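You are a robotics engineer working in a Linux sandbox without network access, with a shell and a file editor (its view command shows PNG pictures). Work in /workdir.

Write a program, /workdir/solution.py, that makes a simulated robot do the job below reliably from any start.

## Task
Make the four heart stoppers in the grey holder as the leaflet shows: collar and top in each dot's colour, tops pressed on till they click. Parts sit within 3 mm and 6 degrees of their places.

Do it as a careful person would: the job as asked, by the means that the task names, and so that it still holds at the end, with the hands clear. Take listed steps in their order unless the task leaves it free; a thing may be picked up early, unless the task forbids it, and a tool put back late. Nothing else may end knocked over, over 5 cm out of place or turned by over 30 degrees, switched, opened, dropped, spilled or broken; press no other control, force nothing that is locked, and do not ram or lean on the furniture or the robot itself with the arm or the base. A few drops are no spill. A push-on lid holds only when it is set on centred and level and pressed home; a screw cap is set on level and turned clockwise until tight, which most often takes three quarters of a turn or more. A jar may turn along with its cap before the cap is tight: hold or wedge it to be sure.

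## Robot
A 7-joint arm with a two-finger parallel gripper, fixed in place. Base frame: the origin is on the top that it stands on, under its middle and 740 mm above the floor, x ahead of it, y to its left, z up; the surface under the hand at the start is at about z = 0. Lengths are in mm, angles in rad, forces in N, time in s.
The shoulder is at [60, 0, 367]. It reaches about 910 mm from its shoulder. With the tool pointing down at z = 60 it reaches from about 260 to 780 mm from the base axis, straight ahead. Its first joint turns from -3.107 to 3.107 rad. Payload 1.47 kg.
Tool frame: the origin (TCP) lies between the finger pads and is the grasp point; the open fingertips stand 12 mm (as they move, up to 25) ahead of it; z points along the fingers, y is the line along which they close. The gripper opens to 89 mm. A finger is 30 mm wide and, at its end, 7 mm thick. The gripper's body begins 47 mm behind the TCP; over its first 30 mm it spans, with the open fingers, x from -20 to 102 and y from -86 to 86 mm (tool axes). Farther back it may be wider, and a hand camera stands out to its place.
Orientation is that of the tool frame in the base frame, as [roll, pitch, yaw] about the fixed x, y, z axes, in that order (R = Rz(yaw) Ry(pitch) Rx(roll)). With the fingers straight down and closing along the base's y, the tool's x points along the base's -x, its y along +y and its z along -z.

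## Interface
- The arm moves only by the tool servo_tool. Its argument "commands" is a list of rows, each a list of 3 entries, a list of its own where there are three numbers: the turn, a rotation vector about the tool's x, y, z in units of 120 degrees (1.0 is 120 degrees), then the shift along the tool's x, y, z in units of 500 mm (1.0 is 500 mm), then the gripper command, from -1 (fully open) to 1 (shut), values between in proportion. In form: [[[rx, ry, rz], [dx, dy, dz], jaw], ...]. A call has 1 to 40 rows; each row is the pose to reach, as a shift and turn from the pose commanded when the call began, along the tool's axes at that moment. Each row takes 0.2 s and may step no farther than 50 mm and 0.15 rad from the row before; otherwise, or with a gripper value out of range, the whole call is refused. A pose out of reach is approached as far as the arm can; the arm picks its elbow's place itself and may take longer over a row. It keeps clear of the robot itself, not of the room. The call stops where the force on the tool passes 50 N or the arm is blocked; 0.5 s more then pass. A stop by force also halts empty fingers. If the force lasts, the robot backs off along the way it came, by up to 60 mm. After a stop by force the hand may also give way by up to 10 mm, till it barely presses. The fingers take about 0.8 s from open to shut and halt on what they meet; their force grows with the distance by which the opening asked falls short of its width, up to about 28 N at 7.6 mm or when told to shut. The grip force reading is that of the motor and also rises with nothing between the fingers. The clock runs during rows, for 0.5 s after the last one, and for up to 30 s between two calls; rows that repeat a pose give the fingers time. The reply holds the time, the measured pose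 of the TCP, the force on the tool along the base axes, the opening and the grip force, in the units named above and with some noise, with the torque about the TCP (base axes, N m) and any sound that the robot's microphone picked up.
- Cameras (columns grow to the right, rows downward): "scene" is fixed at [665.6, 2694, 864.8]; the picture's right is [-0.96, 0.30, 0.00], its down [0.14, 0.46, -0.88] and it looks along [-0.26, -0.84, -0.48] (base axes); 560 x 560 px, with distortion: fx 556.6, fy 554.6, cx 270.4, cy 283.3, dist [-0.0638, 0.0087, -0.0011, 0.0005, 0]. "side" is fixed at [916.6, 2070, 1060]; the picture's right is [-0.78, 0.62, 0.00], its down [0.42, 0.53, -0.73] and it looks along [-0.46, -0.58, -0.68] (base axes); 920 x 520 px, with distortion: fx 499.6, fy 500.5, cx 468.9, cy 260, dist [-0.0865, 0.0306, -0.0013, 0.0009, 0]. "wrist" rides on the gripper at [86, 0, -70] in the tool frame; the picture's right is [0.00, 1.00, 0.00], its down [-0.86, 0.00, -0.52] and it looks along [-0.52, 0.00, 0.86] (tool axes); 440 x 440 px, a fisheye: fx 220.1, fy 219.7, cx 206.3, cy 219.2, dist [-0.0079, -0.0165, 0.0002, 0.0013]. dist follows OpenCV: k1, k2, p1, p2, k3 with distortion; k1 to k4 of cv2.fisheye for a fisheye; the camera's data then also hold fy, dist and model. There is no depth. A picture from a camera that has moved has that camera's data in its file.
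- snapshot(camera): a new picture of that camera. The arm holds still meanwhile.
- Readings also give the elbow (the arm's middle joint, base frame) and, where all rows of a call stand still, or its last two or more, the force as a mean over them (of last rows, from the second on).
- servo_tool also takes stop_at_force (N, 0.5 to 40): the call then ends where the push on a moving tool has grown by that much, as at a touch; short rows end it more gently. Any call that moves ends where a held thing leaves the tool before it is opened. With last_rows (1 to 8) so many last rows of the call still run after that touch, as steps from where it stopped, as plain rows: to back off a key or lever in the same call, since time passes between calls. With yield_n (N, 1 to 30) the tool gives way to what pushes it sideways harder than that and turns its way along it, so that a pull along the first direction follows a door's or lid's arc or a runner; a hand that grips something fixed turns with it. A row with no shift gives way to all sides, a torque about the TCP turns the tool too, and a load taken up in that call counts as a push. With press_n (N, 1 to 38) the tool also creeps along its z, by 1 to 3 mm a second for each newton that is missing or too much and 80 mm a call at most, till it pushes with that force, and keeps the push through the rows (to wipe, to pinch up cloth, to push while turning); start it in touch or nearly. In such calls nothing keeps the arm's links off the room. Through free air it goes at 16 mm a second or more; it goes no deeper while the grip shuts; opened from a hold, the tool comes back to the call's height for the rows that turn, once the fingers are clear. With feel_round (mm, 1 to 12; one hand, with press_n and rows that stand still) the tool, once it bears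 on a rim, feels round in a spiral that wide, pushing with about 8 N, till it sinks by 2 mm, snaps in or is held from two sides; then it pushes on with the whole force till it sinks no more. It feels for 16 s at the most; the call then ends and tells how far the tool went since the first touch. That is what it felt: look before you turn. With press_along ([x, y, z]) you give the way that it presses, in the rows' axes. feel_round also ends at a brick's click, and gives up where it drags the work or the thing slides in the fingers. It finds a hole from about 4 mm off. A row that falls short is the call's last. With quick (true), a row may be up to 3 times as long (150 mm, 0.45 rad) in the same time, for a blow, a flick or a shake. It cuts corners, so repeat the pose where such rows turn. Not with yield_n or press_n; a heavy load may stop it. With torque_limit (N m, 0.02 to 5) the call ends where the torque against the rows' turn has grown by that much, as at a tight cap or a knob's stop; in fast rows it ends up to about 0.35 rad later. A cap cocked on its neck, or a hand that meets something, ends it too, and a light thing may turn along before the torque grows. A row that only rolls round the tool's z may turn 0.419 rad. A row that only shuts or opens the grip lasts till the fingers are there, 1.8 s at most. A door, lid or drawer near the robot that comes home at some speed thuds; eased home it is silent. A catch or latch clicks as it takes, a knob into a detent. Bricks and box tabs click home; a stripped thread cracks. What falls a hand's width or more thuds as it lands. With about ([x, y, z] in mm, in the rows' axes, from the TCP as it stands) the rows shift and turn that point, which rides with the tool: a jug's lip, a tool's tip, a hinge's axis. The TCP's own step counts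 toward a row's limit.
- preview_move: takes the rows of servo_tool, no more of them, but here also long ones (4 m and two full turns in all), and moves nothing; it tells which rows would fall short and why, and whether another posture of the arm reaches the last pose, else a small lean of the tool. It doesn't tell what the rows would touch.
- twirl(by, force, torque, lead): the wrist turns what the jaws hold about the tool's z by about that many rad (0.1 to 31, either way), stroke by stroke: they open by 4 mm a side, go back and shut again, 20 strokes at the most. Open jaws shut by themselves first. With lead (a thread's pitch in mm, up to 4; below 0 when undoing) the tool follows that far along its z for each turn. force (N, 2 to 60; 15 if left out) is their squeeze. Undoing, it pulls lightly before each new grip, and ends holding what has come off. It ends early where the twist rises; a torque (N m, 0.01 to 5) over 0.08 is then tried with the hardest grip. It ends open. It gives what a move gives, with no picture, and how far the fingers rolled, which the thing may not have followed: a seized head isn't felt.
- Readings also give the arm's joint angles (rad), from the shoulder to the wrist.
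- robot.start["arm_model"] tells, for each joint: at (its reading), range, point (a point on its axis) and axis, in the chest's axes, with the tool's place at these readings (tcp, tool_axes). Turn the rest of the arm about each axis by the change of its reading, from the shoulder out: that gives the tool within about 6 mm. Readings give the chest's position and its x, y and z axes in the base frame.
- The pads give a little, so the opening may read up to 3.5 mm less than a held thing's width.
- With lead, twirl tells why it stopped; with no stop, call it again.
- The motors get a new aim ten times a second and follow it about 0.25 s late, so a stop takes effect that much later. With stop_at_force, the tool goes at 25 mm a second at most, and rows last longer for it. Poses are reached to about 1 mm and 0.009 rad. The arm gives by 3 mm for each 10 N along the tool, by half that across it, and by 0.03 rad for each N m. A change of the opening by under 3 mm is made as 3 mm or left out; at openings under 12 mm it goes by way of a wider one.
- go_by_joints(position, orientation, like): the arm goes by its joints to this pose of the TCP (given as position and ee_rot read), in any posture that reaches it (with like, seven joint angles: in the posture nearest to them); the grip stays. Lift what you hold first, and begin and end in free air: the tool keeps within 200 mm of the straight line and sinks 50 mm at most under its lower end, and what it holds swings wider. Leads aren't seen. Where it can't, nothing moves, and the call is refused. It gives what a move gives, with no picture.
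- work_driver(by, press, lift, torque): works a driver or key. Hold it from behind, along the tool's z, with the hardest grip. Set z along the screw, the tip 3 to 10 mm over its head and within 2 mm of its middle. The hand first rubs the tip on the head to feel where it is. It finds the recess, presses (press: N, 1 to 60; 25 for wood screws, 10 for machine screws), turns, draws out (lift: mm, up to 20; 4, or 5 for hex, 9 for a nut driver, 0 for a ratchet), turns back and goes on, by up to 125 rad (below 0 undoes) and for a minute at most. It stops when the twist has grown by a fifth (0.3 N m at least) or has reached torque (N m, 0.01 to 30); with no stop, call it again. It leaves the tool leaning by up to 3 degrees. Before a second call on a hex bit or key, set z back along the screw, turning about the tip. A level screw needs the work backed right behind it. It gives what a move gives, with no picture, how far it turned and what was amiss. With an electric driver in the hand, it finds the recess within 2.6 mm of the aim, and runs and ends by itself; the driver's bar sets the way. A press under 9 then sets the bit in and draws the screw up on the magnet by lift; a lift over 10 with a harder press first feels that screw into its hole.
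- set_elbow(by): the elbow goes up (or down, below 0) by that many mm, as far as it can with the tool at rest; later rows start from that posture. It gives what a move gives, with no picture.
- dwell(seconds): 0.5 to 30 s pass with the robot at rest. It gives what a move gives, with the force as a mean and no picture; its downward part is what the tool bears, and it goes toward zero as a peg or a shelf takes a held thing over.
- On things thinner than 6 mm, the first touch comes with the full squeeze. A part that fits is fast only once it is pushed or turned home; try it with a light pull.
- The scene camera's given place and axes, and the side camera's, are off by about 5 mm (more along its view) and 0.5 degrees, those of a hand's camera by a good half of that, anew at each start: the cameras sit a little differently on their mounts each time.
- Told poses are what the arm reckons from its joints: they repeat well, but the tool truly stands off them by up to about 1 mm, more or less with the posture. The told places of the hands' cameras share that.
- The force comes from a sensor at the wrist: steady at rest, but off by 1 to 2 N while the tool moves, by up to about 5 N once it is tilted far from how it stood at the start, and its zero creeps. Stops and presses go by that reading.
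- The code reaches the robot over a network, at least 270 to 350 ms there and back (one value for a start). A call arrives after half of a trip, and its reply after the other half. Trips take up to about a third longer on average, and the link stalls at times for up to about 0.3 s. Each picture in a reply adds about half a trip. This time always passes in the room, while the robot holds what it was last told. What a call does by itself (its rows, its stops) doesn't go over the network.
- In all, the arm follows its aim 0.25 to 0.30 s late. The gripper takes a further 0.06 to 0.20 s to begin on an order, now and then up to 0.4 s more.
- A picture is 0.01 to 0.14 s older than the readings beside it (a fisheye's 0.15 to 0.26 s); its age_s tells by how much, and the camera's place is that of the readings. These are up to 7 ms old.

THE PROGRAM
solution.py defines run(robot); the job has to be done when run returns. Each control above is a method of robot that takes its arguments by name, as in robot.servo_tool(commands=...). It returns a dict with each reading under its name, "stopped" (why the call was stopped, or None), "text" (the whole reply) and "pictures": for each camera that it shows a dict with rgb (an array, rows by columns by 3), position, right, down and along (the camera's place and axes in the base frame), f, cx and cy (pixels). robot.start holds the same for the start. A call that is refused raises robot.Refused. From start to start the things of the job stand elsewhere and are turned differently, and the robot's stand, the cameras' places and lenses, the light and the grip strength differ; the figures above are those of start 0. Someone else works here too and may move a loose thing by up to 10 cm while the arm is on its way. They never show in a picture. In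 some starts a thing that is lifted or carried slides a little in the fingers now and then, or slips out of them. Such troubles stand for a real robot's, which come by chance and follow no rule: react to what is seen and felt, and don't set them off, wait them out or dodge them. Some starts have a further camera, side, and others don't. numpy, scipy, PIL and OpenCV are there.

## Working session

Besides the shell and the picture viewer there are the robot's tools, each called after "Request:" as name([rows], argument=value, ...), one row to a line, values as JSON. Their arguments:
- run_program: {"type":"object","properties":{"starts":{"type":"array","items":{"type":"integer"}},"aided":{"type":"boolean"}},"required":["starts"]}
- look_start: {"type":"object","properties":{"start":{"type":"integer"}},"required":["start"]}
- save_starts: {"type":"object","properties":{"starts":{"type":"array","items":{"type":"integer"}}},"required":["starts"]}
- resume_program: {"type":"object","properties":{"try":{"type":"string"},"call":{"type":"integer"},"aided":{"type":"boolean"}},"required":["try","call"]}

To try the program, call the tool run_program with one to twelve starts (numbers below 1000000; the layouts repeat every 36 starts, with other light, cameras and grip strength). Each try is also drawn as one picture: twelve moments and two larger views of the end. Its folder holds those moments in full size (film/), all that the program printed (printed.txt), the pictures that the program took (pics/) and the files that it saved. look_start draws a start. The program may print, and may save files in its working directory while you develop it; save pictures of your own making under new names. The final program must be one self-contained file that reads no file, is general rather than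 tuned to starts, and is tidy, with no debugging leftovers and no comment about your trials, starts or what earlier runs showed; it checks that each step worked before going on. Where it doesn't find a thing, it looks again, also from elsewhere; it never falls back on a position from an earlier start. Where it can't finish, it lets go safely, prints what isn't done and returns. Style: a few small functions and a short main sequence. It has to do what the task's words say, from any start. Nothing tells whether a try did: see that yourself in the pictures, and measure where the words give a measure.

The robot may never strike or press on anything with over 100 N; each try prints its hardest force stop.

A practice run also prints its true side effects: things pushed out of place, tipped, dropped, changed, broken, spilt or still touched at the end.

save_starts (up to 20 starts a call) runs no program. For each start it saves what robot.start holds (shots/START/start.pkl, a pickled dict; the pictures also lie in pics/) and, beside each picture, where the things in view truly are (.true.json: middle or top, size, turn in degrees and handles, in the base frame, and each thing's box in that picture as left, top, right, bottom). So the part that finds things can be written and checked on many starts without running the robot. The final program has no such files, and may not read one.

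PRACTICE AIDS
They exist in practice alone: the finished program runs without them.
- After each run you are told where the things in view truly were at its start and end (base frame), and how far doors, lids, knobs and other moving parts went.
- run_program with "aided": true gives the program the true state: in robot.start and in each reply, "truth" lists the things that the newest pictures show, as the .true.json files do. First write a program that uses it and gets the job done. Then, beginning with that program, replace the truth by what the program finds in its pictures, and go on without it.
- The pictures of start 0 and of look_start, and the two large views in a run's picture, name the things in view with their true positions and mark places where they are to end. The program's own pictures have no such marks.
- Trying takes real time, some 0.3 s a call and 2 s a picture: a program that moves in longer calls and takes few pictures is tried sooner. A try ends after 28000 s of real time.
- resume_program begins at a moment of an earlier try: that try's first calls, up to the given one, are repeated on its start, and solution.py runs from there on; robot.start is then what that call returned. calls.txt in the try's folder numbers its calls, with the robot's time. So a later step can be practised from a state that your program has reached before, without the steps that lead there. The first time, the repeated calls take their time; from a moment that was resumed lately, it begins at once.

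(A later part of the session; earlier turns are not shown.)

```bash
cd /workdir; for s in 12 14; do echo "=== $s"; tail -n +150 runs/020_start$s/log.txt | grep -v "  find\|refit .*collar .*sure 0\.[0-4]" | grep -A40 -m1 "PICK .*top.*" >/dev/null; grep -n "SETBACK\|REFUSED\|PUT IN\|threaded\|snap\|PRESS\|TRUTH" runs/020_start$s/log.txt | cut -c1-220; done
```

```text
=== 12
28:[120s p21] PUT IN 0 [442.5 187.3   8. ] tool tilt 1
33:[134s p23]   threaded 0.1 [0.3 0.2]
40:[164s p27] PUT IN 1 [405.4 137.7   8. ] tool tilt 8
45:[178s p29]   threaded 0.2 [0.3 0.3]
53:[210s p33] PUT IN 2 [367.7  88.5   8. ] tool tilt 9
58:[223s p35]   threaded -0.1 [0.3 0.1]
65:[251s p39] PUT IN 3 [330.3  39.2   8. ] tool tilt 10
70:[265s p41]   threaded -0.1 [0.2 0.4]
153:[701s p94] PUT IN 0 [442.4 187.3  54. ] tool tilt 2
160:[713s p96]   threaded 0.4 [-0.4  0.2]
162:[718s p97] SETBACK the red collar does not sit at its place
190:[833s p116] PUT IN 1 [405.2 137.8  54. ] tool tilt 3
197:[844s p118]   threaded 0.8 [0.2 0.1]
205:[871s p122] PUT IN 2 [367.6  88.4  54. ] tool tilt 11
212:[883s p124]   threaded 0.3 [0.3 0.1]
221:[911s p128] PUT IN 3 [329.9  39.1  54. ] tool tilt 21
228:[923s p130]   threaded -0.2 [0.4 0.4]
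235:[951s p134] PUT IN 1 [405.5 138.4  66. ] tool tilt 28
260:[1042s p136] SETBACK the yellow top does not go on
292:[1166s p158] PUT IN 1 [405.1 137.8  66. ] tool tilt 23
317:[1266s p160] SETBACK the yellow top does not go on
349:[1393s p182] PUT IN 2 [367.5  88.5  66. ] tool tilt 25
374:[1486s p184] SETBACK the teal top does not go on
404:[1608s p206] PUT IN 1 [405.1 137.9  66. ] tool tilt 4
428:[1699s p208]   threaded 2.1 [ 3.  -1.9]
429:[1703s p208]     servo_tool call 798 [406.9, 140.0, 111.4] F [0.4, 0.0, 1.4] gap 18.0 stopped in row 13: t ['heard: snap']
438:[1730s p212] PUT IN 0 [442.5 187.3  66. ] tool tilt 8
445:[1740s p214]   threaded 4.5 [0.8 0.4]
447:[1751s p215] PRESS red top
448:[1766s p216]     servo_tool call 827 [447.6, 189.6, 140.1] F [1.4, -0.2, -0.6] gap 0.0 stopped in row 27: t ['heard: snap']
454:[1792s p219] PUT IN 3 [330.7  38.7  66. ] tool tilt 20
461:[1803s p221]   threaded 3.4 [0.7 0.2]
462:[1806s p221]     servo_tool call 846 [336.9, 46.2, 113.6] F [2.5, 2.2, 1.0] gap 18.0 stopped in row 13: t ['heard: snap']
469:[1836s p225] PUT IN 2 [367.6  88.8  66. ] tool tilt 21
485:[1889s p227]   threaded 4.2 [2.1 4.1]
486:[1893s p227]     servo_tool call 893 [377.4, 98.9, 113.8] F [1.7, 1.5, 0.0] gap 18.0 stopped in row 15: t ['heard: snap']
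=== 14
9:[66s p17]    TRUTH moved medium poured block [274.0, 772.0, 16.0] -> [186.0, 877.0, 16.0] 0
23:[101s p18]    TRUTH moved medium poured block [186.0, 877.0, 16.0] -> [274.0, 772.0, 16.0] 0
29:[118s p20] PUT IN 0 [276.2 364.6   8. ] tool tilt 1
34:[132s p22]   threaded -0.3 [-0.1  0. ]
41:[163s p26] PUT IN 1 [273.1 302.7   8. ] tool tilt 1
46:[177s p28]   threaded -0.3 [0.2 0.1]
53:[208s p32] PUT IN 2 [270.7 240.6   8. ] tool tilt 8
58:[222s p34]   threaded 0.5 [0.3 0.4]
66:[250s p38] PUT IN 3 [267.4 178.5   8. ] tool tilt 10
71:[263s p40]   threaded 0.5 [0.6 0.2]
111:[474s p67] SETBACK the red top left the fingers
124:[529s p81]    TRUTH moved medium poured block [274.0, 772.0, 16.0] -> [186.0, 877.0, 16.0] 0
148:[609s p88] SETBACK the block is no longer where it was
161:[659s p100]    TRUTH moved medium poured block [186.0, 877.0, 16.0] -> [274.0, 772.0, 16.0] 0
162:[664s p102]    TRUTH moved medium poured block [274.0, 772.0, 16.0] -> [186.0, 877.0, 16.0] 0
174:[704s p104]    TRUTH moved medium poured block [186.0, 877.0, 16.0] -> [274.0, 772.0, 16.0] 0
181:[737s p107] REFUSED go_by_joints it found no way there; nothing moved {'position': [-8.288621121803033, 422.29821919660196, 144.5613064457798], 'orientation': [-3.0402101185826167, -0.9840293457783793, -2.81088183042
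182:[737s p107] SETBACK a move was refused (it found no way there; nothing moved)
189:[755s p109] SETBACK something is in the way of the yellow top
192:[763s p110] SETBACK the yellow top left the fingers
205:[819s p124]    TRUTH moved medium poured block [274.0, 772.0, 16.0] -> [186.0, 877.0, 16.0] 0
217:[856s p126]    TRUTH moved medium poured block [186.0, 877.0, 16.0] -> [274.0, 772.0, 16.0] 0
234:[942s p136] REFUSED go_by_joints it found no way there; nothing moved {'position': [-27.36393071730868, 521.5923384749079, 131.99036214067831], 'orientation': [3.137453607980957, -1.2372848355762518, -2.6134967418749
235:[942s p136] SETBACK a move was refused (it found no way there; nothing moved)
238:[950s p138]    TRUTH moved medium poured block [274.0, 772.0, 16.0] -> [186.0, 877.0, 16.0] 0
241:[964s p139]    TRUTH moved medium poured block [186.0, 877.0, 16.0] -> [274.0, 772.0, 16.0] 0
242:[964s p139]    TRUTH moved medium poured block [274.0, 772.0, 16.0] -> [186.0, 877.0, 16.0] 0
256:[1017s p151]    TRUTH moved medium poured block [186.0, 877.0, 16.0] -> [274.0, 772.0, 16.0] 0
257:[1022s p153]    TRUTH moved medium poured block [274.0, 772.0, 16.0] -> [186.0, 877.0, 16.0] 0
274:[1075s p156] PUT IN 0 [276.4 364.7  54. ] tool tilt 7
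281:[1087s p158]   threaded 0.1 [-0.2  0.1]
288:[1114s p162] PUT IN 1 [273.7 302.4  54. ] tool tilt 7
294:[1127s p164]   threaded -2.0 [0.1 0.3]
302:[1155s p168] PUT IN 2 [270.2 240.6  54. ] tool tilt 17
309:[1168s p170]   threaded -0.0 [-0.  0.]
312:[1178s p172]    TRUTH moved medium poured block [186.0, 877.0, 16.0] -> [274.0, 772.0, 16.0] 0
317:[1197s p174] PUT IN 3 [267.8 179.1  54. ] tool tilt 9
324:[1210s p176]   threaded 0.8 [0.3 0.3]
331:[1240s p180] PUT IN 1 [272.8 303.   66. ] tool tilt 7
338:[1251s p182]   threaded 2.6 [-0.   0.3]
339:[1254s p182]     servo_tool call 513 [274.3, 303.1, 112.4] F [-3.4, -2.0, 19.2] gap 17.9  ['heard: snap']
340:[1260s p183]    TRUTH moved yellow collar [275.0, 304.0, 60.0] -> [273.0, 301.0, 60.0] 0
347:[1288s p186] PUT IN 3 [267.7 179.3  66. ] tool tilt 16
378:[1384s p188] SETBACK the purple top does not go on
395:[1455s p205]    TRUTH moved medium poured block [274.0, 772.0, 16.0] -> [186.0, 877.0, 16.0] 0
403:[1478s p206]    TRUTH moved medium poured block [186.0, 877.0, 16.0] -> [274.0, 772.0, 16.0] 0
408:[1495s p208] PUT IN 3 [267.5 178.9  66. ] tool tilt 10
416:[1511s p210]   threaded 1.4 [ 1.1 -1.4]
417:[1514s p210]     servo_tool call 648 [268.8, 182.5, 111.7] F [-5.6, -4.9, 22.7] gap 17.9  ['heard: snap']
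420:[1527s p212]    TRUTH moved medium poured block [274.0, 772.0, 16.0] -> [186.0, 877.0, 16.0] 0
422:[1531s p213]    TRUTH moved medium poured block [186.0, 877.0, 16.0] -> [274.0, 772.0, 16.0] 0
423:[1531s p213]    TRUTH moved medium poured block [274.0, 772.0, 16.0] -> [186.0, 877.0, 16.0] 0
426:[1541s p214]    TRUTH moved medium poured block [186.0, 877.0, 16.0] -> [274.0, 772.0, 16.0] 0
427:[1541s p214]    TRUTH moved medium poured block [274.0, 772.0, 16.0] -> [186.0, 877.0, 16.0] 0
429:[1545s p214] PUT IN 0 [275.8 365.   66. ] tool tilt 8
436:[1556s p216]   threaded 3.2 [0.3 0.8]
437:[1559s p216]     servo_tool call 669 [276.9, 373.3, 111.6] F [-3.8, -1.1, 21.1] gap 17.9  ['heard: snap']
440:[1572s p218]    TRUTH moved medium poured block [186.0, 877.0, 16.0] -> [274.0, 772.0, 16.0] 0
445:[1591s p220] PUT IN 2 [271.1 240.7  66. ] tool tilt 4
459:[1636s p222]   threaded 2.4 [3.5 0.6]
460:[1639s p222]     servo_tool call 711 [270.7, 243.7, 111.2] F [-4.1, -3.0, 23.2] gap 17.9  ['heard: snap']
461:[1646s p223]    TRUTH moved teal collar [271.0, 242.0, 60.0] -> [269.0, 240.0, 60.0] 0
```

```bash
cd /workdir; sed -n '150,163p;228,262p;286,318p;400,495p' runs/020_start12/log.txt | cut -c1-200
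```

```text
[688s p93]   refit teal collar [481.5  66.9   6. ] lean 0 sure 0.27/17 ERR [ 0.5 -0.1  0. ] tilt 0 dyaw -79 by [0.4 0.1 0. ]
[699s p93]   gap 30.0
[699s p94]   load red collar [464.  282.2 101.4] lean 2 sure 0.78/389 ERR [-0.   0.2  0.4] tilt 0 dyaw -77 by [ 0.9 -0.   0. ] [-0.  -1.8  0. ]
[701s p94] PUT IN 0 [442.4 187.3  54. ] tool tilt 2
[701s p95]   load red collar [442.  187.9 155.1] lean 1 sure 0.85/389 ERR [-0.   0.9  0.1] tilt 2 dyaw -77 by [ 0.4 -0.   0. ] [ 0.  1. -0.]
[701s p95]   refit holder [381.3 117.4  20. ] lean 0 sure 0.46/871 ERR [-0.7  0.4  0. ] tilt 0 dyaw -0 by [-0.1  0.6  0. ]
[705s p96]   load red collar [442.5 187.2 114.1] lean 0 sure 0.84/389 ERR [-0.5  0.2  0.1] tilt 1 dyaw -78 by [-0.5 -0.   0. ] [-0.  -0.2 -0. ]
[705s p96]   refit holder [381.2 116.9  20. ] lean 0 sure 0.43/814 ERR [-0.8 -0.1  0. ] tilt 0 dyaw -0 by [-0.  -0.5  0. ]
[705s p96]   refit stopper [442.8 187.8  42. ] lean 0 sure 0.63/247 ERR [-1.2  0.8  0. ] tilt 0 dyaw 73 by [0.5 0.5 0. ]
[713s p96]     servo_tool call 294 [442.5, 187.1, 80.4] F [0.2, 0.5, 0.7] gap 30.0 stopped in row 24: t []
[713s p96]   threaded 0.4 [-0.4  0.2]
[718s p97]   sits red collar 0 False red collar [441.7 190.2  65.5] lean 0 sure 1.00/158 ERR [-1.3  2.2  5.5] tilt 0 dyaw -47 by [-0.6  2.8  5.5]
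[718s p97] SETBACK the red collar does not sit at its place
[718s p97] SURVEY collar
[923s p130]   threaded -0.2 [0.4 0.4]
[928s p131]   sits purple collar 3 True purple collar [333.9  39.3  62. ] lean 0 sure 0.85/158 ERR [ 1.9 -0.7  2. ] tilt 0 dyaw -4 by [ 3.2 -0.2  2. ]
[928s p131] PICK yellow top [177.4 314.6  24.9] cost 2.0 width 18/36 tilt 10 [ 1.1  0.   0.2  2.6 -0.3  0.6 -0.9]
[934s p132]   refit yellow top [176.3 315.1  24.9] lean 0 sure 0.94/174 ERR [-0.7  0.1 -0.1] tilt 0 dyaw -0 by [-1.1  0.5  0. ]
[937s p133]   refit yellow top [175.4 316.2  24.9] lean 0 sure 1.00/211 ERR [-1.6  1.2 -0.1] tilt 0 dyaw -0 by [-0.9  1.1  0. ]
[948s p133]   gap 18.0
[948s p134]   load yellow top [166.9 322.8 120.4] lean 18 sure 1.16/524 ERR [ 0.9 -1.2  1.4] tilt 0 dyaw -0 by [-3.2  0.  -0. ] [-0.  17.6 -0. ]
[951s p134] PUT IN 1 [405.5 138.4  66. ] tool tilt 28
[951s p135]   load yellow top [405.3 139.1 184.9] lean 2 sure 0.87/524 ERR [-0.7  0.1  0.9] tilt 18 dyaw 0 by [ 0.4 -0.   0. ] [-0.  -1.6  0. ]
[951s p135]   refit holder [381.9 117.2  20. ] lean 0 sure 0.50/1040 ERR [-0.1  0.2  0. ] tilt 0 dyaw -0 by [-0.2 -0.1  0. ]
[956s p136]   load yellow top [405.4 137.5 134.9] lean 3 sure 1.16/524 ERR [-0.6 -0.5  0.9] tilt 16 dyaw -0 by [-0.7  0.  -0. ] [ 0.  -2.5  0. ]
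[956s p136]   refit holder [381.7 117.3  20. ] lean 0 sure 0.48/1170 ERR [-0.3  0.3  0. ] tilt 0 dyaw -0 by [-0.1  0.1  0. ]
[956s p136]   refit stopper [405.7 138.9  42. ] lean 0 sure 0.27/95 ERR [-1.3  0.9  0. ] tilt 0 dyaw 44 by [0.4 0.6 0. ]
[960s p136]     servo_tool call 402 [411.8, 147.1, 125.4] F [0.6, 0.1, 0.7] gap 18.0 stopped in row 5: th []
[965s p136]     servo_tool call 405 [414.2, 146.5, 125.1] F [0.9, 0.2, 0.3] gap 18.0 stopped in row 4: th []
[969s p136]     servo_tool call 408 [411.7, 149.0, 125.1] F [0.8, 0.3, 0.9] gap 18.0 stopped in row 5: th []
[973s p136]     servo_tool call 411 [410.8, 148.2, 125.5] F [0.6, 0.3, 0.6] gap 18.0 stopped in row 4: th []
[978s p136]     servo_tool call 414 [410.3, 147.1, 125.6] F [1.0, 0.3, 0.7] gap 18.0 stopped in row 4: th []
[982s p136]     servo_tool call 417 [411.0, 145.5, 126.0] F [0.4, -0.2, 1.0] gap 18.0 stopped in row 4: th []
[986s p136]     servo_tool call 420 [412.1, 145.2, 125.5] F [0.6, 0.0, 0.5] gap 18.0 stopped in row 4: th []
[990s p136]     servo_tool call 423 [415.6, 147.6, 124.7] F [0.6, 0.3, 0.6] gap 18.0 stopped in row 5: th []
[996s p136]     servo_tool call 426 [414.7, 148.3, 117.5] F [0.9, 1.0, 3.8] gap 18.0 stopped in row 11: t []
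[1001s p136]     servo_tool call 429 [413.0, 149.7, 121.6] F [1.2, 0.1, 0.5] gap 18.0 stopped in row 7: th []
[1005s p136]     servo_tool call 432 [411.2, 150.7, 124.5] F [0.4, 0.1, 0.7] gap 18.0 stopped in row 5: th []
[1009s p136]     servo_tool call 435 [410.5, 149.8, 124.9] F [0.7, 0.2, 0.5] gap 18.0 stopped in row 5: th []
[1014s p136]     servo_tool call 438 [408.7, 148.9, 125.2] F [0.7, 0.2, 0.5] gap 18.0 stopped in row 5: th []
[1018s p136]     servo_tool call 441 [409.1, 146.6, 125.6] F [0.0, 0.1, 0.9] gap 18.0 stopped in row 4: th []
[1022s p136]     servo_tool call 444 [409.0, 145.1, 126.1] F [0.9, 0.6, 0.2] gap 18.0 stopped in row 4: th []
[1026s p136]     servo_tool call 447 [409.6, 144.4, 125.9] F [0.8, 0.4, 0.6] gap 18.0 stopped in row 4: th []
[1031s p136]     servo_tool call 450 [411.5, 143.9, 125.9] F [0.6, 0.5, 1.0] gap 18.0 stopped in row 4: th []
[1035s p136]     servo_tool call 453 [413.4, 143.6, 125.4] F [0.8, -0.1, 0.8] gap 18.0 stopped in row 4: th []
[1039s p136]     servo_tool call 456 [414.9, 145.8, 124.8] F [0.8, -0.2, 0.6] gap 18.0 stopped in row 5: th []
[1042s p136] SETBACK the yellow top does not go on
[1042s p137]   load yellow top [408.1 136.4 170.2] lean 0 sure 0.97/524 ERR [-0.9 -1.6  1.2] tilt 14 dyaw -0 by [-0.5 -0.   0. ] [-0.   0.3 -0. ]
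[1045s p137] SET DOWN [340. 320.   0.] lean 0 tool tilt 24
[1120s p155] PICK yellow top [337.6 316.7  23.8] cost 1.5 width 18/36 tilt 10 [ 0.9  0.3  0.   2.2 -0.1  0.8 -0.2]
[1149s p156]   refit yellow top [338.2 318.   23.8] lean 0 sure 0.93/178 ERR [ 0.2  1.  -1.2] tilt 0 dyaw -0 by [0.6 1.3 0. ]
[1153s p157]   refit yellow top [337.5 316.9  23.8] lean 0 sure 1.16/204 ERR [-0.5 -0.1 -1.2] tilt 0 dyaw -0 by [-0.7 -1.1  0. ]
[1153s p157]   refit purple top [527.1 372.5  23. ] lean 0 sure 0.12/15 ERR [-5.9 -6.5 -2. ] tilt 0 dyaw 8 by [-5.6 -6.1  0. ]
[1164s p157]   gap 18.0
[1164s p158]   load yellow top [343.3 326.4 119.2] lean 13 sure 1.41/612 ERR [-1.7 -2.6 -0.8] tilt 0 dyaw 1 by [-3.2 -0.   0. ] [-0.  13.7  0. ]
[1166s p158] PUT IN 1 [405.1 137.8  66. ] tool tilt 23
[1166s p159]   load yellow top [405.3 137.7 185.3] lean 0 sure 1.09/612 ERR [-1.7 -2.3  0.3] tilt 14 dyaw -0 by [ 0.4  0.  -0. ] [0.  0.2 0. ]
[1166s p159]   refit holder [381.6 117.4  20. ] lean 0 sure 0.51/1038 ERR [-0.4  0.4  0. ] tilt 0 dyaw -0 by [-0.   0.7  0. ]
[1170s p160]   load yellow top [404.3 137.7 134.6] lean 2 sure 1.31/612 ERR [-2.7 -2.3  0.6] tilt 14 dyaw -0 by [-0.6  0.  -0. ] [ 0.  -1.9  0. ]
[1170s p160]   refit holder [381.6 116.9  20. ] lean 0 sure 0.49/1155 ERR [-0.4 -0.1  0. ] tilt 0 dyaw -0 by [ 0.  -0.5  0. ]
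[1170s p160]   refit stopper [405.  137.8  42. ] lean 0 sure 0.27/93 ERR [0.  0.8 0. ] tilt 0 dyaw 44 by [-0.1 -0.1  0. ]
[1176s p160]     servo_tool call 516 [411.6, 145.8, 117.1] F [0.7, 0.5, 1.1] gap 18.0 stopped in row 12: t []
[1180s p160]     servo_tool call 519 [411.4, 144.3, 124.7] F [0.8, 0.0, 0.2] gap 18.0 stopped in row 6: th []
[1186s p160]     servo_tool call 522 [411.5, 147.0, 117.0] F [1.1, -0.3, 1.3] gap 18.0 stopped in row 13: t []
[1192s p160]     servo_tool call 525 [410.3, 146.7, 117.2] F [1.6, 0.4, 1.4] gap 18.0 stopped in row 13: t []
[1197s p160]     servo_tool call 528 [408.1, 144.9, 124.7] F [0.8, 0.1, 0.4] gap 18.0 stopped in row 6: th []
[1201s p160]     servo_tool call 531 [409.7, 143.1, 124.8] F [0.9, 0.2, 0.6] gap 18.0 stopped in row 5: th []
[1206s p160]     servo_tool call 534 [411.3, 144.0, 124.6] F [0.4, -0.1, 0.5] gap 18.0 stopped in row 6: th []
[1210s p160]     servo_tool call 537 [414.2, 144.9, 124.2] F [0.6, -0.1, 0.3] gap 18.0 stopped in row 6: th []
[1216s p160]     servo_tool call 540 [413.5, 146.6, 117.0] F [0.6, 0.2, 0.8] gap 18.0 stopped in row 13: t []
[1222s p160]     servo_tool call 543 [412.8, 148.4, 117.0] F [0.8, 0.1, 1.8] gap 18.0 stopped in row 14: t []
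[1227s p160]     servo_tool call 546 [409.2, 147.2, 124.5] F [0.6, 0.1, 0.3] gap 18.0 stopped in row 5: th []
[1231s p160]     servo_tool call 549 [409.2, 148.1, 123.7] F [0.9, -0.2, -0.3] gap 18.0 stopped in row 6: th []
[1236s p160]     servo_tool call 552 [407.7, 146.3, 124.8] F [0.7, -0.2, 0.4] gap 18.0 stopped in row 6: th []
[1240s p160]     servo_tool call 555 [406.4, 145.0, 125.0] F [0.8, -0.2, 0.6] gap 18.0 stopped in row 4: th []
[1245s p160]     servo_tool call 558 [408.3, 143.9, 125.0] F [0.8, -0.2, 0.8] gap 18.0 stopped in row 6: th []
[1249s p160]     servo_tool call 561 [408.6, 142.0, 125.4] F [0.7, 0.0, 0.2] gap 18.0 stopped in row 5: th []
[1254s p160]     servo_tool call 564 [410.9, 141.5, 125.3] F [0.7, 0.2, -0.3] gap 18.0 stopped in row 5: th []
[1258s p160]     servo_tool call 567 [412.1, 142.8, 124.9] F [0.8, -0.2, 0.5] gap 18.0 stopped in row 5: th []
[1263s p160]     servo_tool call 570 [413.0, 143.2, 124.7] F [0.5, -0.2, 0.6] gap 18.0 stopped in row 6: th []
[1266s p160] SETBACK the yellow top does not go on
[1266s p161]   load yellow top [408.7 136.  169.4] lean 0 sure 1.22/612 ERR [-1.3 -2.   0.4] tilt 12 dyaw 0 by [ 1.1 -0.  -0. ] [-0.   0.2  0. ]
[1592s p204]   refit yellow top [496.6  61.3  24.3] lean 0 sure 0.81/156 ERR [-1.4 -0.7 -0.7] tilt 0 dyaw -0 by [-0.8 -1.1  0. ]
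[1596s p205]   refit yellow top [496.3  61.5  24.3] lean 0 sure 0.88/195 ERR [-1.7 -0.5 -0.7] tilt 0 dyaw -1 by [-0.3  0.1  0. ]
[1606s p205]   gap 18.0
[1606s p206]   load yellow top [496.5  61.5 119.9] lean 4 sure 1.16/786 ERR [-1.5 -0.5 -1.1] tilt 0 dyaw 0 by [ 0.2 -0.   0. ] [0.  3.6 0. ]
[1608s p206] PUT IN 1 [405.1 137.9  66. ] tool tilt 4
[1608s p207]   load yellow top [404.6 137.8 185.7] lean 1 sure 1.12/786 ERR [-1.4 -1.2 -0.3] tilt 4 dyaw 1 by [-0.5  0.   0. ] [ 0.  -0.5  0. ]
[1608s p207]   refit holder [381.4 116.8  20. ] lean 0 sure 0.50/895 ERR [-0.6 -0.2  0. ] tilt 0 dyaw -0 by [-0.2 -0.1  0. ]
[1612s p208]   load yellow top [405.4 138.2 134.4] lean 0 sure 1.21/786 ERR [-0.6 -0.8 -0.6] tilt 3 dyaw 1 by [0.8 0.  0. ] [0.  0.3 0. ]
[1612s p208]   refit holder [381.6 116.8  20. ] lean 0 sure 0.48/925 ERR [-0.4 -0.2  0. ] tilt 0 dyaw -0 by [ 0.3 -0.   0. ]
[1612s p208]   refit stopper [402.  140.8  42. ] lean 0 sure 0.36/76 ERR [-3.   2.8  0. ] tilt 0 dyaw 47 by [-3.1  2.9  0. ]
[1617s p208]     servo_tool call 746 [402.3, 141.3, 122.8] F [1.3, -0.5, -0.8] gap 18.0 stopped in row 7: th []
[1622s p208]     servo_tool call 749 [404.0, 140.9, 122.4] F [1.3, -0.3, 0.0] gap 18.0 stopped in row 6: th []
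[1626s p208]     servo_tool call 752 [403.0, 143.0, 122.5] F [1.3, -0.4, -0.3] gap 18.0 stopped in row 7: th []
[1631s p208]     servo_tool call 755 [401.8, 142.6, 122.6] F [1.0, -0.3, -0.2] gap 18.0 stopped in row 7: th []
[1636s p208]     servo_tool call 758 [400.4, 141.1, 122.8] F [1.1, -0.3, -0.3] gap 18.0 stopped in row 6: th []
[1641s p208]     servo_tool call 761 [401.2, 139.3, 122.8] F [1.5, -0.5, -0.4] gap 18.0 stopped in row 6: th []
[1645s p208]     servo_tool call 764 [403.0, 140.1, 122.6] F [1.4, -0.2, -0.3] gap 18.0 stopped in row 6: th []
[1650s p208]     servo_tool call 767 [405.5, 141.2, 122.3] F [1.5, -0.1, -0.5] gap 18.0 stopped in row 6: th []
[1655s p208]     servo_tool call 770 [406.0, 142.9, 122.3] F [1.3, 0.0, -0.5] gap 18.0 stopped in row 7: th []
[1659s p208]     servo_tool call 773 [403.0, 144.1, 122.3] F [1.5, -0.3, 0.0] gap 18.0 stopped in row 7: th []
[1664s p208]     servo_tool call 776 [403.0, 144.4, 122.6] F [1.2, -0.3, -0.5] gap 18.0 stopped in row 7: th []
[1669s p208]     servo_tool call 779 [400.6, 143.5, 122.5] F [1.3, -0.3, 0.0] gap 18.0 stopped in row 7: th []
[1674s p208]     servo_tool call 782 [398.6, 142.5, 122.8] F [1.1, -0.3, 0.0] gap 18.0 stopped in row 7: th []
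[1678s p208]     servo_tool call 785 [398.9, 141.4, 122.7] F [1.2, -0.2, 0.2] gap 18.0 stopped in row 6: th []
[1683s p208]     servo_tool call 788 [399.8, 140.0, 122.7] F [1.4, -0.1, -0.2] gap 18.0 stopped in row 6: th []
[1687s p208]     servo_tool call 791 [400.9, 137.9, 122.8] F [1.2, -0.3, 0.1] gap 18.0 stopped in row 7: th []
[1692s p208]     servo_tool call 794 [401.8, 137.9, 122.5] F [1.4, -0.1, -0.1] gap 18.0 stopped in row 7: th []
[1699s p208]     servo_tool call 797 [405.2, 139.2, 113.1] F [1.3, -0.3, 0.4] gap 18.0 stopped in row 17: t []
[1699s p208]   threaded 2.1 [ 3.  -1.9]
[1703s p208]     servo_tool call 798 [406.9, 140.0, 111.4] F [0.4, 0.0, 1.4] gap 18.0 stopped in row 13: t ['heard: snap']
[1709s p209]   sits yellow top 1 True yellow top [407.4 142.   91.2] lean 0 sure 0.70/164 ERR [2.4 4.  0.2] tilt 0 dyaw -2 by [2.3 4.2 0.7]
[1709s p209] PICK red top [433.2 354.6  24. ] cost 0.8 width 18/36 tilt 0 [ 0.8  0.4 -0.   2.1  0.   0.7  0.2]
[1714s p210]   refit red top [433.3 354.1  24. ] lean 0 sure 1.19/157 ERR [-0.7 -0.9 -1. ] tilt 0 dyaw 0 by [ 0.1 -0.4  0. ]
[1714s p210]   refit teal top [306.7 346.   23.6] lean 0 sure 0.00/5 ERR [-0.3 -4.  -1.4] tilt 0 dyaw 23 by [ 0.1 -4.1  0. ]
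[1717s p211]   refit red top [432.2 353.9  24. ] lean 0 sure 1.18/195 ERR [-1.8 -1.1 -1. ] tilt 0 dyaw 0 by [-1.  -0.2  0. ]
[1717s p211]   refit teal top [312.6 347.3  23.6] lean 0 sure 0.04/4 ERR [ 5.6 -2.7 -1.4] tilt 0 dyaw -1 by [ 6.  -2.9  0. ]
[1728s p211]   gap 18.0
[1728s p212]   load red top [430.9 353.3 119.2] lean 8 sure 1.42/667 ERR [-3.1 -0.7 -0.8] tilt 0 dyaw 0 by [-1.1 -0.  -0. ] [-0.   8.1  0. ]
[1730s p212] PUT IN 0 [442.5 187.3  66. ] tool tilt 8
[1730s p213]   load red top [442.1 186.8 185.7] lean 2 sure 1.23/667 ERR [-1.9 -2.2 -0.3] tilt 8 dyaw -0 by [-0.3 -0.   0. ] [-0.   1.6 -0. ]
[1730s p213]   refit holder [381.8 116.9  20. ] lean 0 sure 0.47/654 ERR [-0.2 -0.1  0. ] tilt 0 dyaw -0 by [0.2 0.1 0. ]
[1734s p214]   load red top [442.9 187.1 134.3] lean 1 sure 1.33/667 ERR [-2.1 -1.9  0.3] tilt 10 dyaw -0 by [-0. -0.  0.] [0. 1. 0.]
[1734s p214]   refit holder [381.9 116.6  20. ] lean 0 sure 0.46/666 ERR [-0.1 -0.4  0. ] tilt 0 dyaw 0 by [ 0.1 -0.2  0. ]
[1734s p214]   refit stopper [442.  187.7  42. ] lean 0 sure 0.31/64 ERR [-1.  -0.3  0. ] tilt 0 dyaw 74 by [-0.6  0.4  0. ]
[1740s p214]     servo_tool call 817 [445.9, 192.2, 115.0] F [1.4, 0.1, 0.7] gap 18.0 stopped in row 14: t []
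[1740s p214]   threaded 4.5 [0.8 0.4]
[1751s p215]   sits red top 0 True red top [442.8 188.   94.5] lean 0 sure 0.75/179 ERR [-0.2  1.   2.5] tilt 0 dyaw 1 by [0.2 0.7 4. ]
[1751s p215] PRESS red top
[1766s p216]     servo_tool call 827 [447.6, 189.6, 140.1] F [1.4, -0.2, -0.6] gap 0.0 stopped in row 27: t ['heard: snap']
[1768s p216] PICK purple top [532.3 379.2  23.8] cost 1.6 width 18/36 tilt 10 [ 0.7  0.9 -0.   1.3  0.   1.2  0.1]
[1774s p217]   refit purple top [531.8 378.5  23.8] lean 0 sure 0.91/177 ERR [-1.2 -0.5 -1.2] tilt 0 dyaw 0 by [-0.5 -0.7  0. ]
[1777s p218]   refit purple top [532.4 378.6  23.8] lean 0 sure 0.95/207 ERR [-0.6 -0.4 -1.2] tilt 0 dyaw 0 by [0.6 0.1 0. ]
[1788s p218]   gap 18.0
[1788s p219]   load purple top [542.6 384.6 119.9] lean 10 sure 1.10/568 ERR [-2.4 -1.4 -0.1] tilt 0 dyaw 0 by [-1.7  0.   0. ] [-0.   9.6 -0. ]
[1792s p219] PUT IN 3 [330.7  38.7  66. ] tool tilt 20
[1792s p220]   load purple top [331.4  40.  185. ] lean 11 sure 0.93/568 ERR [-0.6  0.  -1. ] tilt 9 dyaw -0 by [ 2.4  0.  -0. ] [  0.  -10.8   0. ]
[1792s p220]   refit holder [381.9 117.2  20. ] lean 0 sure 0.50/825 ERR [-0.1  0.2  0. ] tilt 0 dyaw -0 by [0.  0.6 0. ]
[1796s p221]   load purple top [328.7  37.5 135. ] lean 9 sure 0.85/568 ERR [-1.3 -1.5  0. ] tilt 1 dyaw -0 by [-2.5 -0.   0. ] [-0.   8.5 -0. ]
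[1796s p221]   refit holder [381.6 117.1  20. ] lean 0 sure 0.50/1033 ERR [-0.4  0.1  0. ] tilt 0 dyaw -0 by [-0.3 -0.1  0. ]
[1796s p221]   refit stopper [331.4  40.   42. ] lean 0 sure 0.22/59 ERR [-0.6  0.   0. ] tilt 0 dyaw 9 by [1.3 0.7 0. ]
[1803s p221]     servo_tool call 845 [335.6, 44.6, 116.2] F [1.3, 0.0, 0.5] gap 18.0 stopped in row 14: t []
[1803s p221]   threaded 3.4 [0.7 0.2]
[1806s p221]     servo_tool call 846 [336.9, 46.2, 113.6] F [2.5, 2.2, 1.0] gap 18.0 stopped in row 13: t ['heard: snap']
[1813s p222]   sits purple top 3 True purple top [330.9  40.5  94.3] lean 0 sure 0.64/193 ERR [-0.1  1.5  3.3] tilt 0 dyaw -1 by [0.7 1.1 3.8]
[1813s p222] PICK teal top [306.6 350.2  23.6] cost 1.3 width 18/36 tilt 10 [ 1.   0.3  0.   2.2 -0.   0.8 -0.1]
[1818s p223]   refit teal top [306.5 349.5  23.6] lean 0 sure 1.06/175 ERR [-0.5 -0.5 -1.4] tilt 0 dyaw 0 by [-0.2 -0.6  0. ]
[1823s p224]   refit teal top [306.3 349.3  23.6] lean 0 sure 1.26/206 ERR [-0.7 -0.7 -1.4] tilt 0 dyaw 0 by [-0.1 -0.2  0. ]
[1833s p224]   gap 18.0
[1833s p225]   load teal top [311.7 359.2 119. ] lean 11 sure 1.19/586 ERR [-2.3 -2.8 -1. ] tilt 0 dyaw 0 by [-3.  0.  0.] [ 0.  11.3  0. ]
[1836s p225] PUT IN 2 [367.6  88.8  66. ] tool tilt 21
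[1836s p226]   load teal top [368.   89.9 185.5] lean 1 sure 0.87/586 ERR [-2.  -3.1 -0.5] tilt 11 dyaw 0 by [ 0.2 -0.   0. ] [-0.  -1.4  0. ]
[1836s p226]   refit holder [381.4 116.9  20. ] lean 0 sure 0.53/946 ERR [-0.6 -0.1  0. ] tilt 0 dyaw -0 by [-0.2 -0.2  0. ]
[1840s p227]   load teal top [368.1  88.5 134.8] lean 1 sure 1.09/586 ERR [-1.9 -2.5 -0.2] tilt 10 dyaw -0 by [-0.1 -0.  -0. ] [0.  0.5 0. ]
[1840s p227]   refit holder [381.5 116.8  20. ] lean 0 sure 0.52/1106 ERR [-0.5 -0.2  0. ] tilt 0 dyaw -0 by [ 0.1 -0.1  0. ]
[1840s p227]   refit stopper [367.9  86.5  42. ] lean 0 sure 0.03/7 ERR [-0.1 -1.5  0. ] tilt 0 dyaw 20 by [ 0.3 -2.   0. ]
[1845s p227]     servo_tool call 865 [372.7, 93.5, 124.7] F [1.5, 0.1, 0.0] gap 18.0 stopped in row 5: th []
[1850s p227]     servo_tool call 868 [375.4, 93.3, 124.3] F [1.2, -0.3, -0.1] gap 18.0 stopped in row 6: th []
[1856s p227]     servo_tool call 871 [373.5, 94.3, 117.2] F [1.6, 1.4, 1.1] gap 18.0 stopped in row 13: t []
[1860s p227]     servo_tool call 874 [371.5, 93.7, 124.8] F [1.4, 0.1, -0.2] gap 18.0 stopped in row 6: th []
[1865s p227]     servo_tool call 877 [371.5, 93.1, 124.8] F [1.0, 0.3, -0.3] gap 18.0 stopped in row 6: th []
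[1869s p227]     servo_tool call 880 [371.5, 91.9, 125.0] F [1.2, 0.1, 0.1] gap 18.0 stopped in row 5: th []
[1874s p227]     servo_tool call 883 [374.2, 91.6, 125.0] F [1.6, 0.1, -0.7] gap 18.0 stopped in row 6: th []
[1878s p227]     servo_tool call 886 [375.9, 93.1, 124.4] F [1.2, -0.1, -0.3] gap 18.0 stopped in row 6: th []
[1883s p227]     servo_tool call 889 [375.4, 94.0, 124.1] F [1.4, 0.4, -0.4] gap 18.0 stopped in row 6: th []
[1889s p227]     servo_tool call 892 [375.0, 97.0, 116.6] F [1.8, 0.0, 0.1] gap 18.0 stopped in row 14: t []
[1889s p227]   threaded 4.2 [2.1 4.1]
[1893s p227]     servo_tool call 893 [377.4, 98.9, 113.8] F [1.7, 1.5, 0.0] gap 18.0 stopped in row 15: t ['heard: snap']
[1899s p228]   sits teal top 2 True teal top [368.6  88.5  90.7] lean 0 sure 0.87/187 ERR [-0.4  0.5 -0.3] tilt 0 dyaw 1 by [ 1.1 -0.   0.2]
[1914s p232]   refit holder [381.4 116.8  20. ] lean 0 sure 0.46/4200 ERR [-0.6 -0.2  0. ] tilt 0 dyaw -0 by [-0.1 -0.   0. ]
[1914s p232]   sits red top 0 True red top [442.8 187.5  90.9] lean 0 sure 0.94/976 ERR [-0.2 -0.5 -0.1] tilt 0 dyaw 1 by [0.3 0.3 0.4]
[1914s p232]   sits yellow top 1 True yellow top [404.1 137.6  91. ] lean 0 sure 0.84/1155 ERR [-0.9 -0.4 -0. ] tilt 0 dyaw -1 by [-0.8 -0.3  0.5]
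[1914s p232]   sits teal top 2 True teal top [368.3  88.1  90.1] lean 0 sure 0.86/1135 ERR [-0.7  0.1 -0.9] tilt 0 dyaw -0 by [ 0.9 -0.4 -0.4]
[1914s p232]   sits purple top 3 True purple top [329.9  38.5  90.7] lean 0 sure 0.79/952 ERR [-1.1 -0.5 -0.3] tilt 0 dyaw -1 by [ 0.1 -0.7  0.2]
```

```bash
cd /workdir; sed -n '72,112p;140,150p;172,194p;228,236p' runs/020_start14/log.txt | grep -v "poured block" | cut -c1-420
```

```text
[268s p41]   sits stopper 3 True stopper [266.9 178.8  41.1] lean 0 sure 0.83/223 ERR [-1.1 -0.2 -0.9] tilt 0 dyaw 19 by [-0.1  0.1 -0.9]
[275s p43]   study teal top [242.6 -11.6  26.3] lean 93 sure 0.67/607 ERR [-0.4 -0.6  0.3] tilt 93 dyaw 1
[275s p43] PICK teal top [242.6 -11.6  26.3] cost 5.8 width 48/66 tilt 43 [ 0.7 -0.1  0.2  2.9 -0.6  1.  -0.3]
[286s p44]   refit teal top [243.5 -10.8  26.3] lean 93 sure 0.76/272 ERR [0.5 0.2 0.3] tilt 93 dyaw 0 by [0.9 0.7 0. ]
[290s p45]   refit teal top [242.9 -11.3  26.3] lean 93 sure 0.75/326 ERR [-0.1 -0.3  0.3] tilt 93 dyaw -0 by [-0.5 -0.4  0. ]
[301s p45]   gap 47.6
[301s p46]   load teal top [239.5  38.7 119.9] lean 88 sure 0.89/607 ERR [-0.5  1.7 -2.1] tilt 93 dyaw -1 by [ 2.2 -0.  -0. ] [-0.1  5.8  1.4]
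[308s p46] SET DOWN [180. 576.   0.] lean 0 tool tilt 44
[308s p47]   load teal top [180.8 576.  118.8] lean 0 sure 0.76/607 ERR [-1.2 -0.   0.8] tilt 6 dyaw -0 by [-0.9  0.   0. ] [ 0.  -0.   0.2]
[317s p47]     servo_tool call 134 [199.1, 576.2, 42.0] F [-2.8, 0.3, 0.0] gap 47.6 stopped in row 16: t []
[322s p48]   refit teal top [184.6 577.8  24.5] lean 0 sure 1.02/144 ERR [ 0.6  0.8 -0.5] tilt 0 dyaw 0 by [4.4 1.6 0. ]
[331s p50]   study purple top [395.4 163.1  10.3] lean 92 sure 0.93/825 ERR [0.4 0.1 0.3] tilt 93 dyaw 0
[331s p50] PICK purple top [395.4 163.1  10.3] cost 6.7 width 48/66 tilt 12 [ 0.3  0.1  0.2  2.7 -0.7  0.3 -1.6]
[343s p51]   refit purple top [395.6 164.   10.3] lean 92 sure 0.86/278 ERR [0.6 1.  0.3] tilt 93 dyaw -1 by [0.2 0.9 0. ]
[346s p52]   refit purple top [395.4 163.6  10.3] lean 92 sure 0.82/337 ERR [0.4 0.6 0.3] tilt 93 dyaw -0 by [-0.2 -0.4  0. ]
[357s p52]   gap 48.1
[357s p53]   load purple top [381.2 170.7 104.9] lean 93 sure 0.75/825 ERR [ 0.2 -0.3 -0.1] tilt 93 dyaw 1 by [-0.8 -0.  -0. ] [-0.  -0.5 -0.8]
[364s p53] SET DOWN [ 372. -128.    0.] lean 0 tool tilt 81
[364s p54]   load purple top [ 372.8 -128.3  118.3] lean 2 sure 0.74/825 ERR [-0.2 -0.3 -2.7] tilt 1 dyaw 2 by [-1.4  0.   0. ] [ 0.  -1.   2.2]
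[372s p54]     servo_tool call 159 [371.5, -145.7, 42.3] F [2.9, 0.5, 1.2] gap 48.1 stopped in row 12: t []
[378s p55]   refit purple top [ 371.9 -128.2   24.5] lean 0 sure 0.50/160 ERR [-1.1 -1.2 -0.5] tilt 0 dyaw 1 by [0.2 0.2 0. ]
[384s p57]   study red top [392.8   0.5   9.4] lean 93 sure 1.01/625 ERR [ 0.8  0.5 -0.6] tilt 93 dyaw -0
[384s p57] PICK red top [392.8   0.5   9.4] cost 5.6 width 48/66 tilt 43 [-0.6  0.3  0.1  2.4  0.7  1.  -2.7]
[397s p58]   refit red top [392.5   0.5   9.4] lean 93 sure 1.01/248 ERR [ 0.5  0.5 -0.6] tilt 93 dyaw 1 by [-0.3 -0.   0. ]
[401s p59]   refit red top [392.6  -0.2   9.4] lean 93 sure 1.06/258 ERR [ 0.6 -0.2 -0.6] tilt 93 dyaw 1 by [ 0.1 -0.7  0. ]
[412s p59]   gap 47.6
[412s p60]   load red top [392.  -47.6 104.9] lean 101 sure 1.12/625 ERR [-1.   0.4 -0.1] tilt 93 dyaw -1 by [ 1.2  0.  -0. ] [-0.2  7.8  2.5]
[419s p60] SET DOWN [ -4.5 512.   11.3] lean 93 tool tilt 35
[419s p61]   load red top [ 19.8 511.9 105. ] lean 91 sure 1.14/625 ERR [-0.2 -0.1 -0. ] tilt 85 dyaw -2 by [ 0.3 -0.  -0. ] [ 0.  -2.5  0.5]
[428s p61]     servo_tool call 183 [40.4, 512.5, 31.2] F [-2.0, 0.1, -0.5] gap 47.6 stopped in row 15: t []
[433s p62]   refit red top [ 22.3 513.5  10. ] lean 93 sure 1.10/216 ERR [1.3 0.5 0. ] tilt 93 dyaw 1 by [1.8 1.2 0. ]
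[441s p64]   study red top [ 22.3 513.4  10.9] lean 92 sure 1.14/625 ERR [1.3 0.4 0.9] tilt 93 dyaw 0
[441s p64] PICK red top [ 22.3 513.4  10.9] cost 4.0 width 48/66 tilt 52 [ 1.2  0.8  0.1  1.7  0.8  1.3 -2.4]
[458s p65]   refit red top [ 22.7 513.2  10.9] lean 92 sure 1.05/255 ERR [1.7 0.2 0.9] tilt 93 dyaw -0 by [ 0.3 -0.2  0. ]
[462s p66]   refit red top [ 23.  513.7  10.9] lean 92 sure 1.07/303 ERR [2.  0.7 0.9] tilt 93 dyaw -0 by [0.3 0.5 0. ]
[462s p66]   refit purple collar [122.8 467.5   6. ] lean 0 sure 0.02/15 ERR [-6.2 -0.5  0. ] tilt 0 dyaw 73 by [-6. -0.  0.]
[472s p66]     servo_tool call 199 [58.2, 516.1, 75.1] F [-3.0, 0.4, -0.1] gap 20.3 stopped in row 6: the held thing left the tool; the commanded pose is  []
[472s p66]   gap 20.3
[472s p67]   load red top [ 40.  514.7  59.2] lean 105 sure 0.25/625 ERR [ 7.  -2.3 49.2] tilt 93 dyaw -10 by [ 2.4  0.  -0. ] [-0.1 14.   1.1]
[474s p67] SETBACK the red top left the fingers
[474s p67] SURVEY collar
[591s p85]   gap 47.6
[591s p86]   load yellow top [ 82.2 274.4 105.1] lean 92 sure 1.08/726 ERR [ 0.2 -1.6  0.1] tilt 93 dyaw -1 by [-1.6  0.   0. ] [ 0.  -0.3  0.5]
[594s p86] SET DOWN [372.  312.5  11.3] lean 93 tool tilt 17
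[594s p87]   load yellow top [370.6 289.1 104.3] lean 95 sure 1.26/726 ERR [-0.4 -0.9 -0.7] tilt 95 dyaw -1 by [ 1.2 -0.  -0. ] [-0.   2.3  1.4]
[594s p87]   refit holder [265.9 271.6  20. ] lean 0 sure 0.42/925 ERR [-0.1 -0.4  0. ] tilt 0 dyaw 0 by [ 0.1 -0.5  0. ]
[604s p87]     servo_tool call 251 [372.4, 279.8, 29.1] F [-1.1, 0.3, 1.3] gap 47.6 stopped in row 16: t []
[609s p88]   refit yellow top [371.7 288.6  10. ] lean 93 sure 0.99/365 ERR [-0.3  0.6  0. ] tilt 93 dyaw -1 by [-0.3  0.8  0. ]
[609s p88]   refit block [349.9 458.2  19. ] lean 0 sure 0.14/145 ERR [ 6.9 -6.8  0. ] tilt 0 dyaw -0 by [ 6.6 -6.   0. ]
[609s p88] SETBACK the block is no longer where it was
[609s p88] SURVEY collar
[628s p95]   find holder None ['[265.9 271.8  20. ] l0 0.48']
[664s p102]   find top purple ['[ 373.3 -126.5   24.2] l0 0.72']
[664s p102] survey done: spots 159 clutter [[372, 832], [180, 896], [280, 772], [280, 896], [176, 788], [-300, 896], [256, -720], [-156, 768]] mount [ 1.5  3.1 -0.5] ('red', 'yellow', 'teal', 'purple')
[704s p104]   study yellow top [372.3 289.3   9.9] lean 94 sure 0.96/928 ERR [ 0.3  1.3 -0.1] tilt 93 dyaw 1
[704s p104] PICK yellow top [372.3 289.3   9.9] cost 4.8 width 48/66 tilt 34 [ 0.5  0.2 -0.   2.6  1.4  0.6  0.7]
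[720s p105]   refit yellow top [371.4 288.4   9.9] lean 94 sure 0.85/268 ERR [-0.6  0.4 -0.1] tilt 93 dyaw -1 by [-0.9 -0.9  0. ]
[724s p106]   refit yellow top [371.3 289.6   9.9] lean 94 sure 0.78/331 ERR [-0.7  1.6 -0.1] tilt 93 dyaw -0 by [-0.2  1.1  0. ]
[735s p106]   gap 47.6
[735s p107]   load yellow top [372.2 236.3  99.5] lean 93 sure 0.32/928 ERR [ 0.2 -4.7 10.5] tilt 74 dyaw 2 by [ 9.1 -0.  -0. ] [ 0.1  1.5 -4.6]
[737s p107] REFUSED go_by_joints it found no way there; nothing moved {'position': [-8.288621121803033, 422.29821919660196, 144.5613064457798], 'orientation': [-3.0402101185826167, -0.9840293457783793, -2.8108818304272507], 'like': [1.281385385374652, 0.6315736452617235, 0.09085078162618555, 1.9051194691232876, 0.6887055392774203, 1.3842333258140493, -2.5699467169338632]}
[737s p107] SETBACK a move was refused (it found no way there; nothing moved)
[737s p108]   load yellow top [378.3 234.6 100.3] lean 76 sure 0.55/928 ERR [  0.3 -11.4   5.3] tilt 75 dyaw 4 by [ 8.2  0.  -0. ] [ 0.4 18.4 -2.5]
[747s p108] SET DOWN [500. -64.   0.] lean 0 tool tilt 40
[747s p109]   load yellow top [501.8 -62.  121.9] lean 1 sure 0.50/928 ERR [ 0.8 -2.  14.9] tilt 5 dyaw 0 by [ 3.4 -0.   0. ] [ 0.   1.4 -0.6]
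[747s p109]   refit purple top [ 376.8 -122.    24.2] lean 0 sure 0.20/12 ERR [ 3.8  5.  -0.8] tilt 0 dyaw -12 by [3.5 4.5 0. ]
[752s p109]     servo_tool call 308 [483.7, -88.7, 47.3] F [2.1, 0.1, 0.9] gap 47.3 stopped in row 6: th []
[753s p109]     servo_tool call 309 [483.7, -88.8, 47.3] F [2.4, 0.1, 0.8] gap 47.3 stopped in row 3: th []
[755s p109] SETBACK something is in the way of the yellow top
[755s p110]   load yellow top [499.2 -64.5 118.7] lean 0 sure 0.51/928 ERR [ 1.2 -1.5 14.7] tilt 6 dyaw 1 by [-0.8 -0.   0. ] [ 0.   0.1 -0.2]
[763s p110]     go_by_joints call 314 [213.3, 363.2, 127.0] F [-1.2, 0.1, -0.9] gap 5.2 the held thing left the tool; the commanded pose is now the measured o []
[763s p110] SETBACK the yellow top left the fingers
[763s p110] SURVEY collar
[784s p117]   find holder None ['[265.9 272.1  20. ] l0 0.47']
[915s p133]   study red top [ 33.5 517.2   9.9] lean 93 sure 1.08/623 ERR [ 0.5  0.2 -0.1] tilt 93 dyaw 1
[915s p133] PICK red top [ 33.5 517.2   9.9] cost 4.6 width 48/66 tilt 23 [ 1.5  0.6 -0.1  1.9  0.5  0.9  0.8]
[926s p134]   refit red top [ 33.4 517.1   9.9] lean 93 sure 1.01/268 ERR [ 0.4  0.1 -0.1] tilt 93 dyaw 0 by [-0.1 -0.1  0. ]
[930s p135]   refit red top [ 33.2 517.1   9.9] lean 93 sure 0.96/336 ERR [ 0.2  0.1 -0.1] tilt 93 dyaw -0 by [-0.2  0.   0. ]
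[940s p135]   gap 47.6
[940s p136]   load red top [ 62.5 522.2 105.1] lean 93 sure 0.69/623 ERR [-0.5 -0.8  0.1] tilt 93 dyaw -0 by [-0.9 -0.   0. ] [ 0.  -0.8  0.1]
[942s p136] REFUSED go_by_joints it found no way there; nothing moved {'position': [-27.36393071730868, 521.5923384749079, 131.99036214067831], 'orientation': [3.137453607980957, -1.2372848355762518, -2.6134967418749246], 'like': [1.317887929071732, 1.1695175899466816, 0.09294849386453215, 1.1134635948984286, 0.7554640626185944, 1.8045944096672986, -2.4820827037975466]}
[942s p136] SETBACK a move was refused (it found no way there; nothing moved)
[942s p137]   load red top [ 57.5 536.8 124.6] lean 95 sure 0.70/623 ERR [-0.5 -0.2 -0.4] tilt 95 dyaw 1 by [-0.2 -0.  -0. ] [ 0.   0.  -1.9]
```

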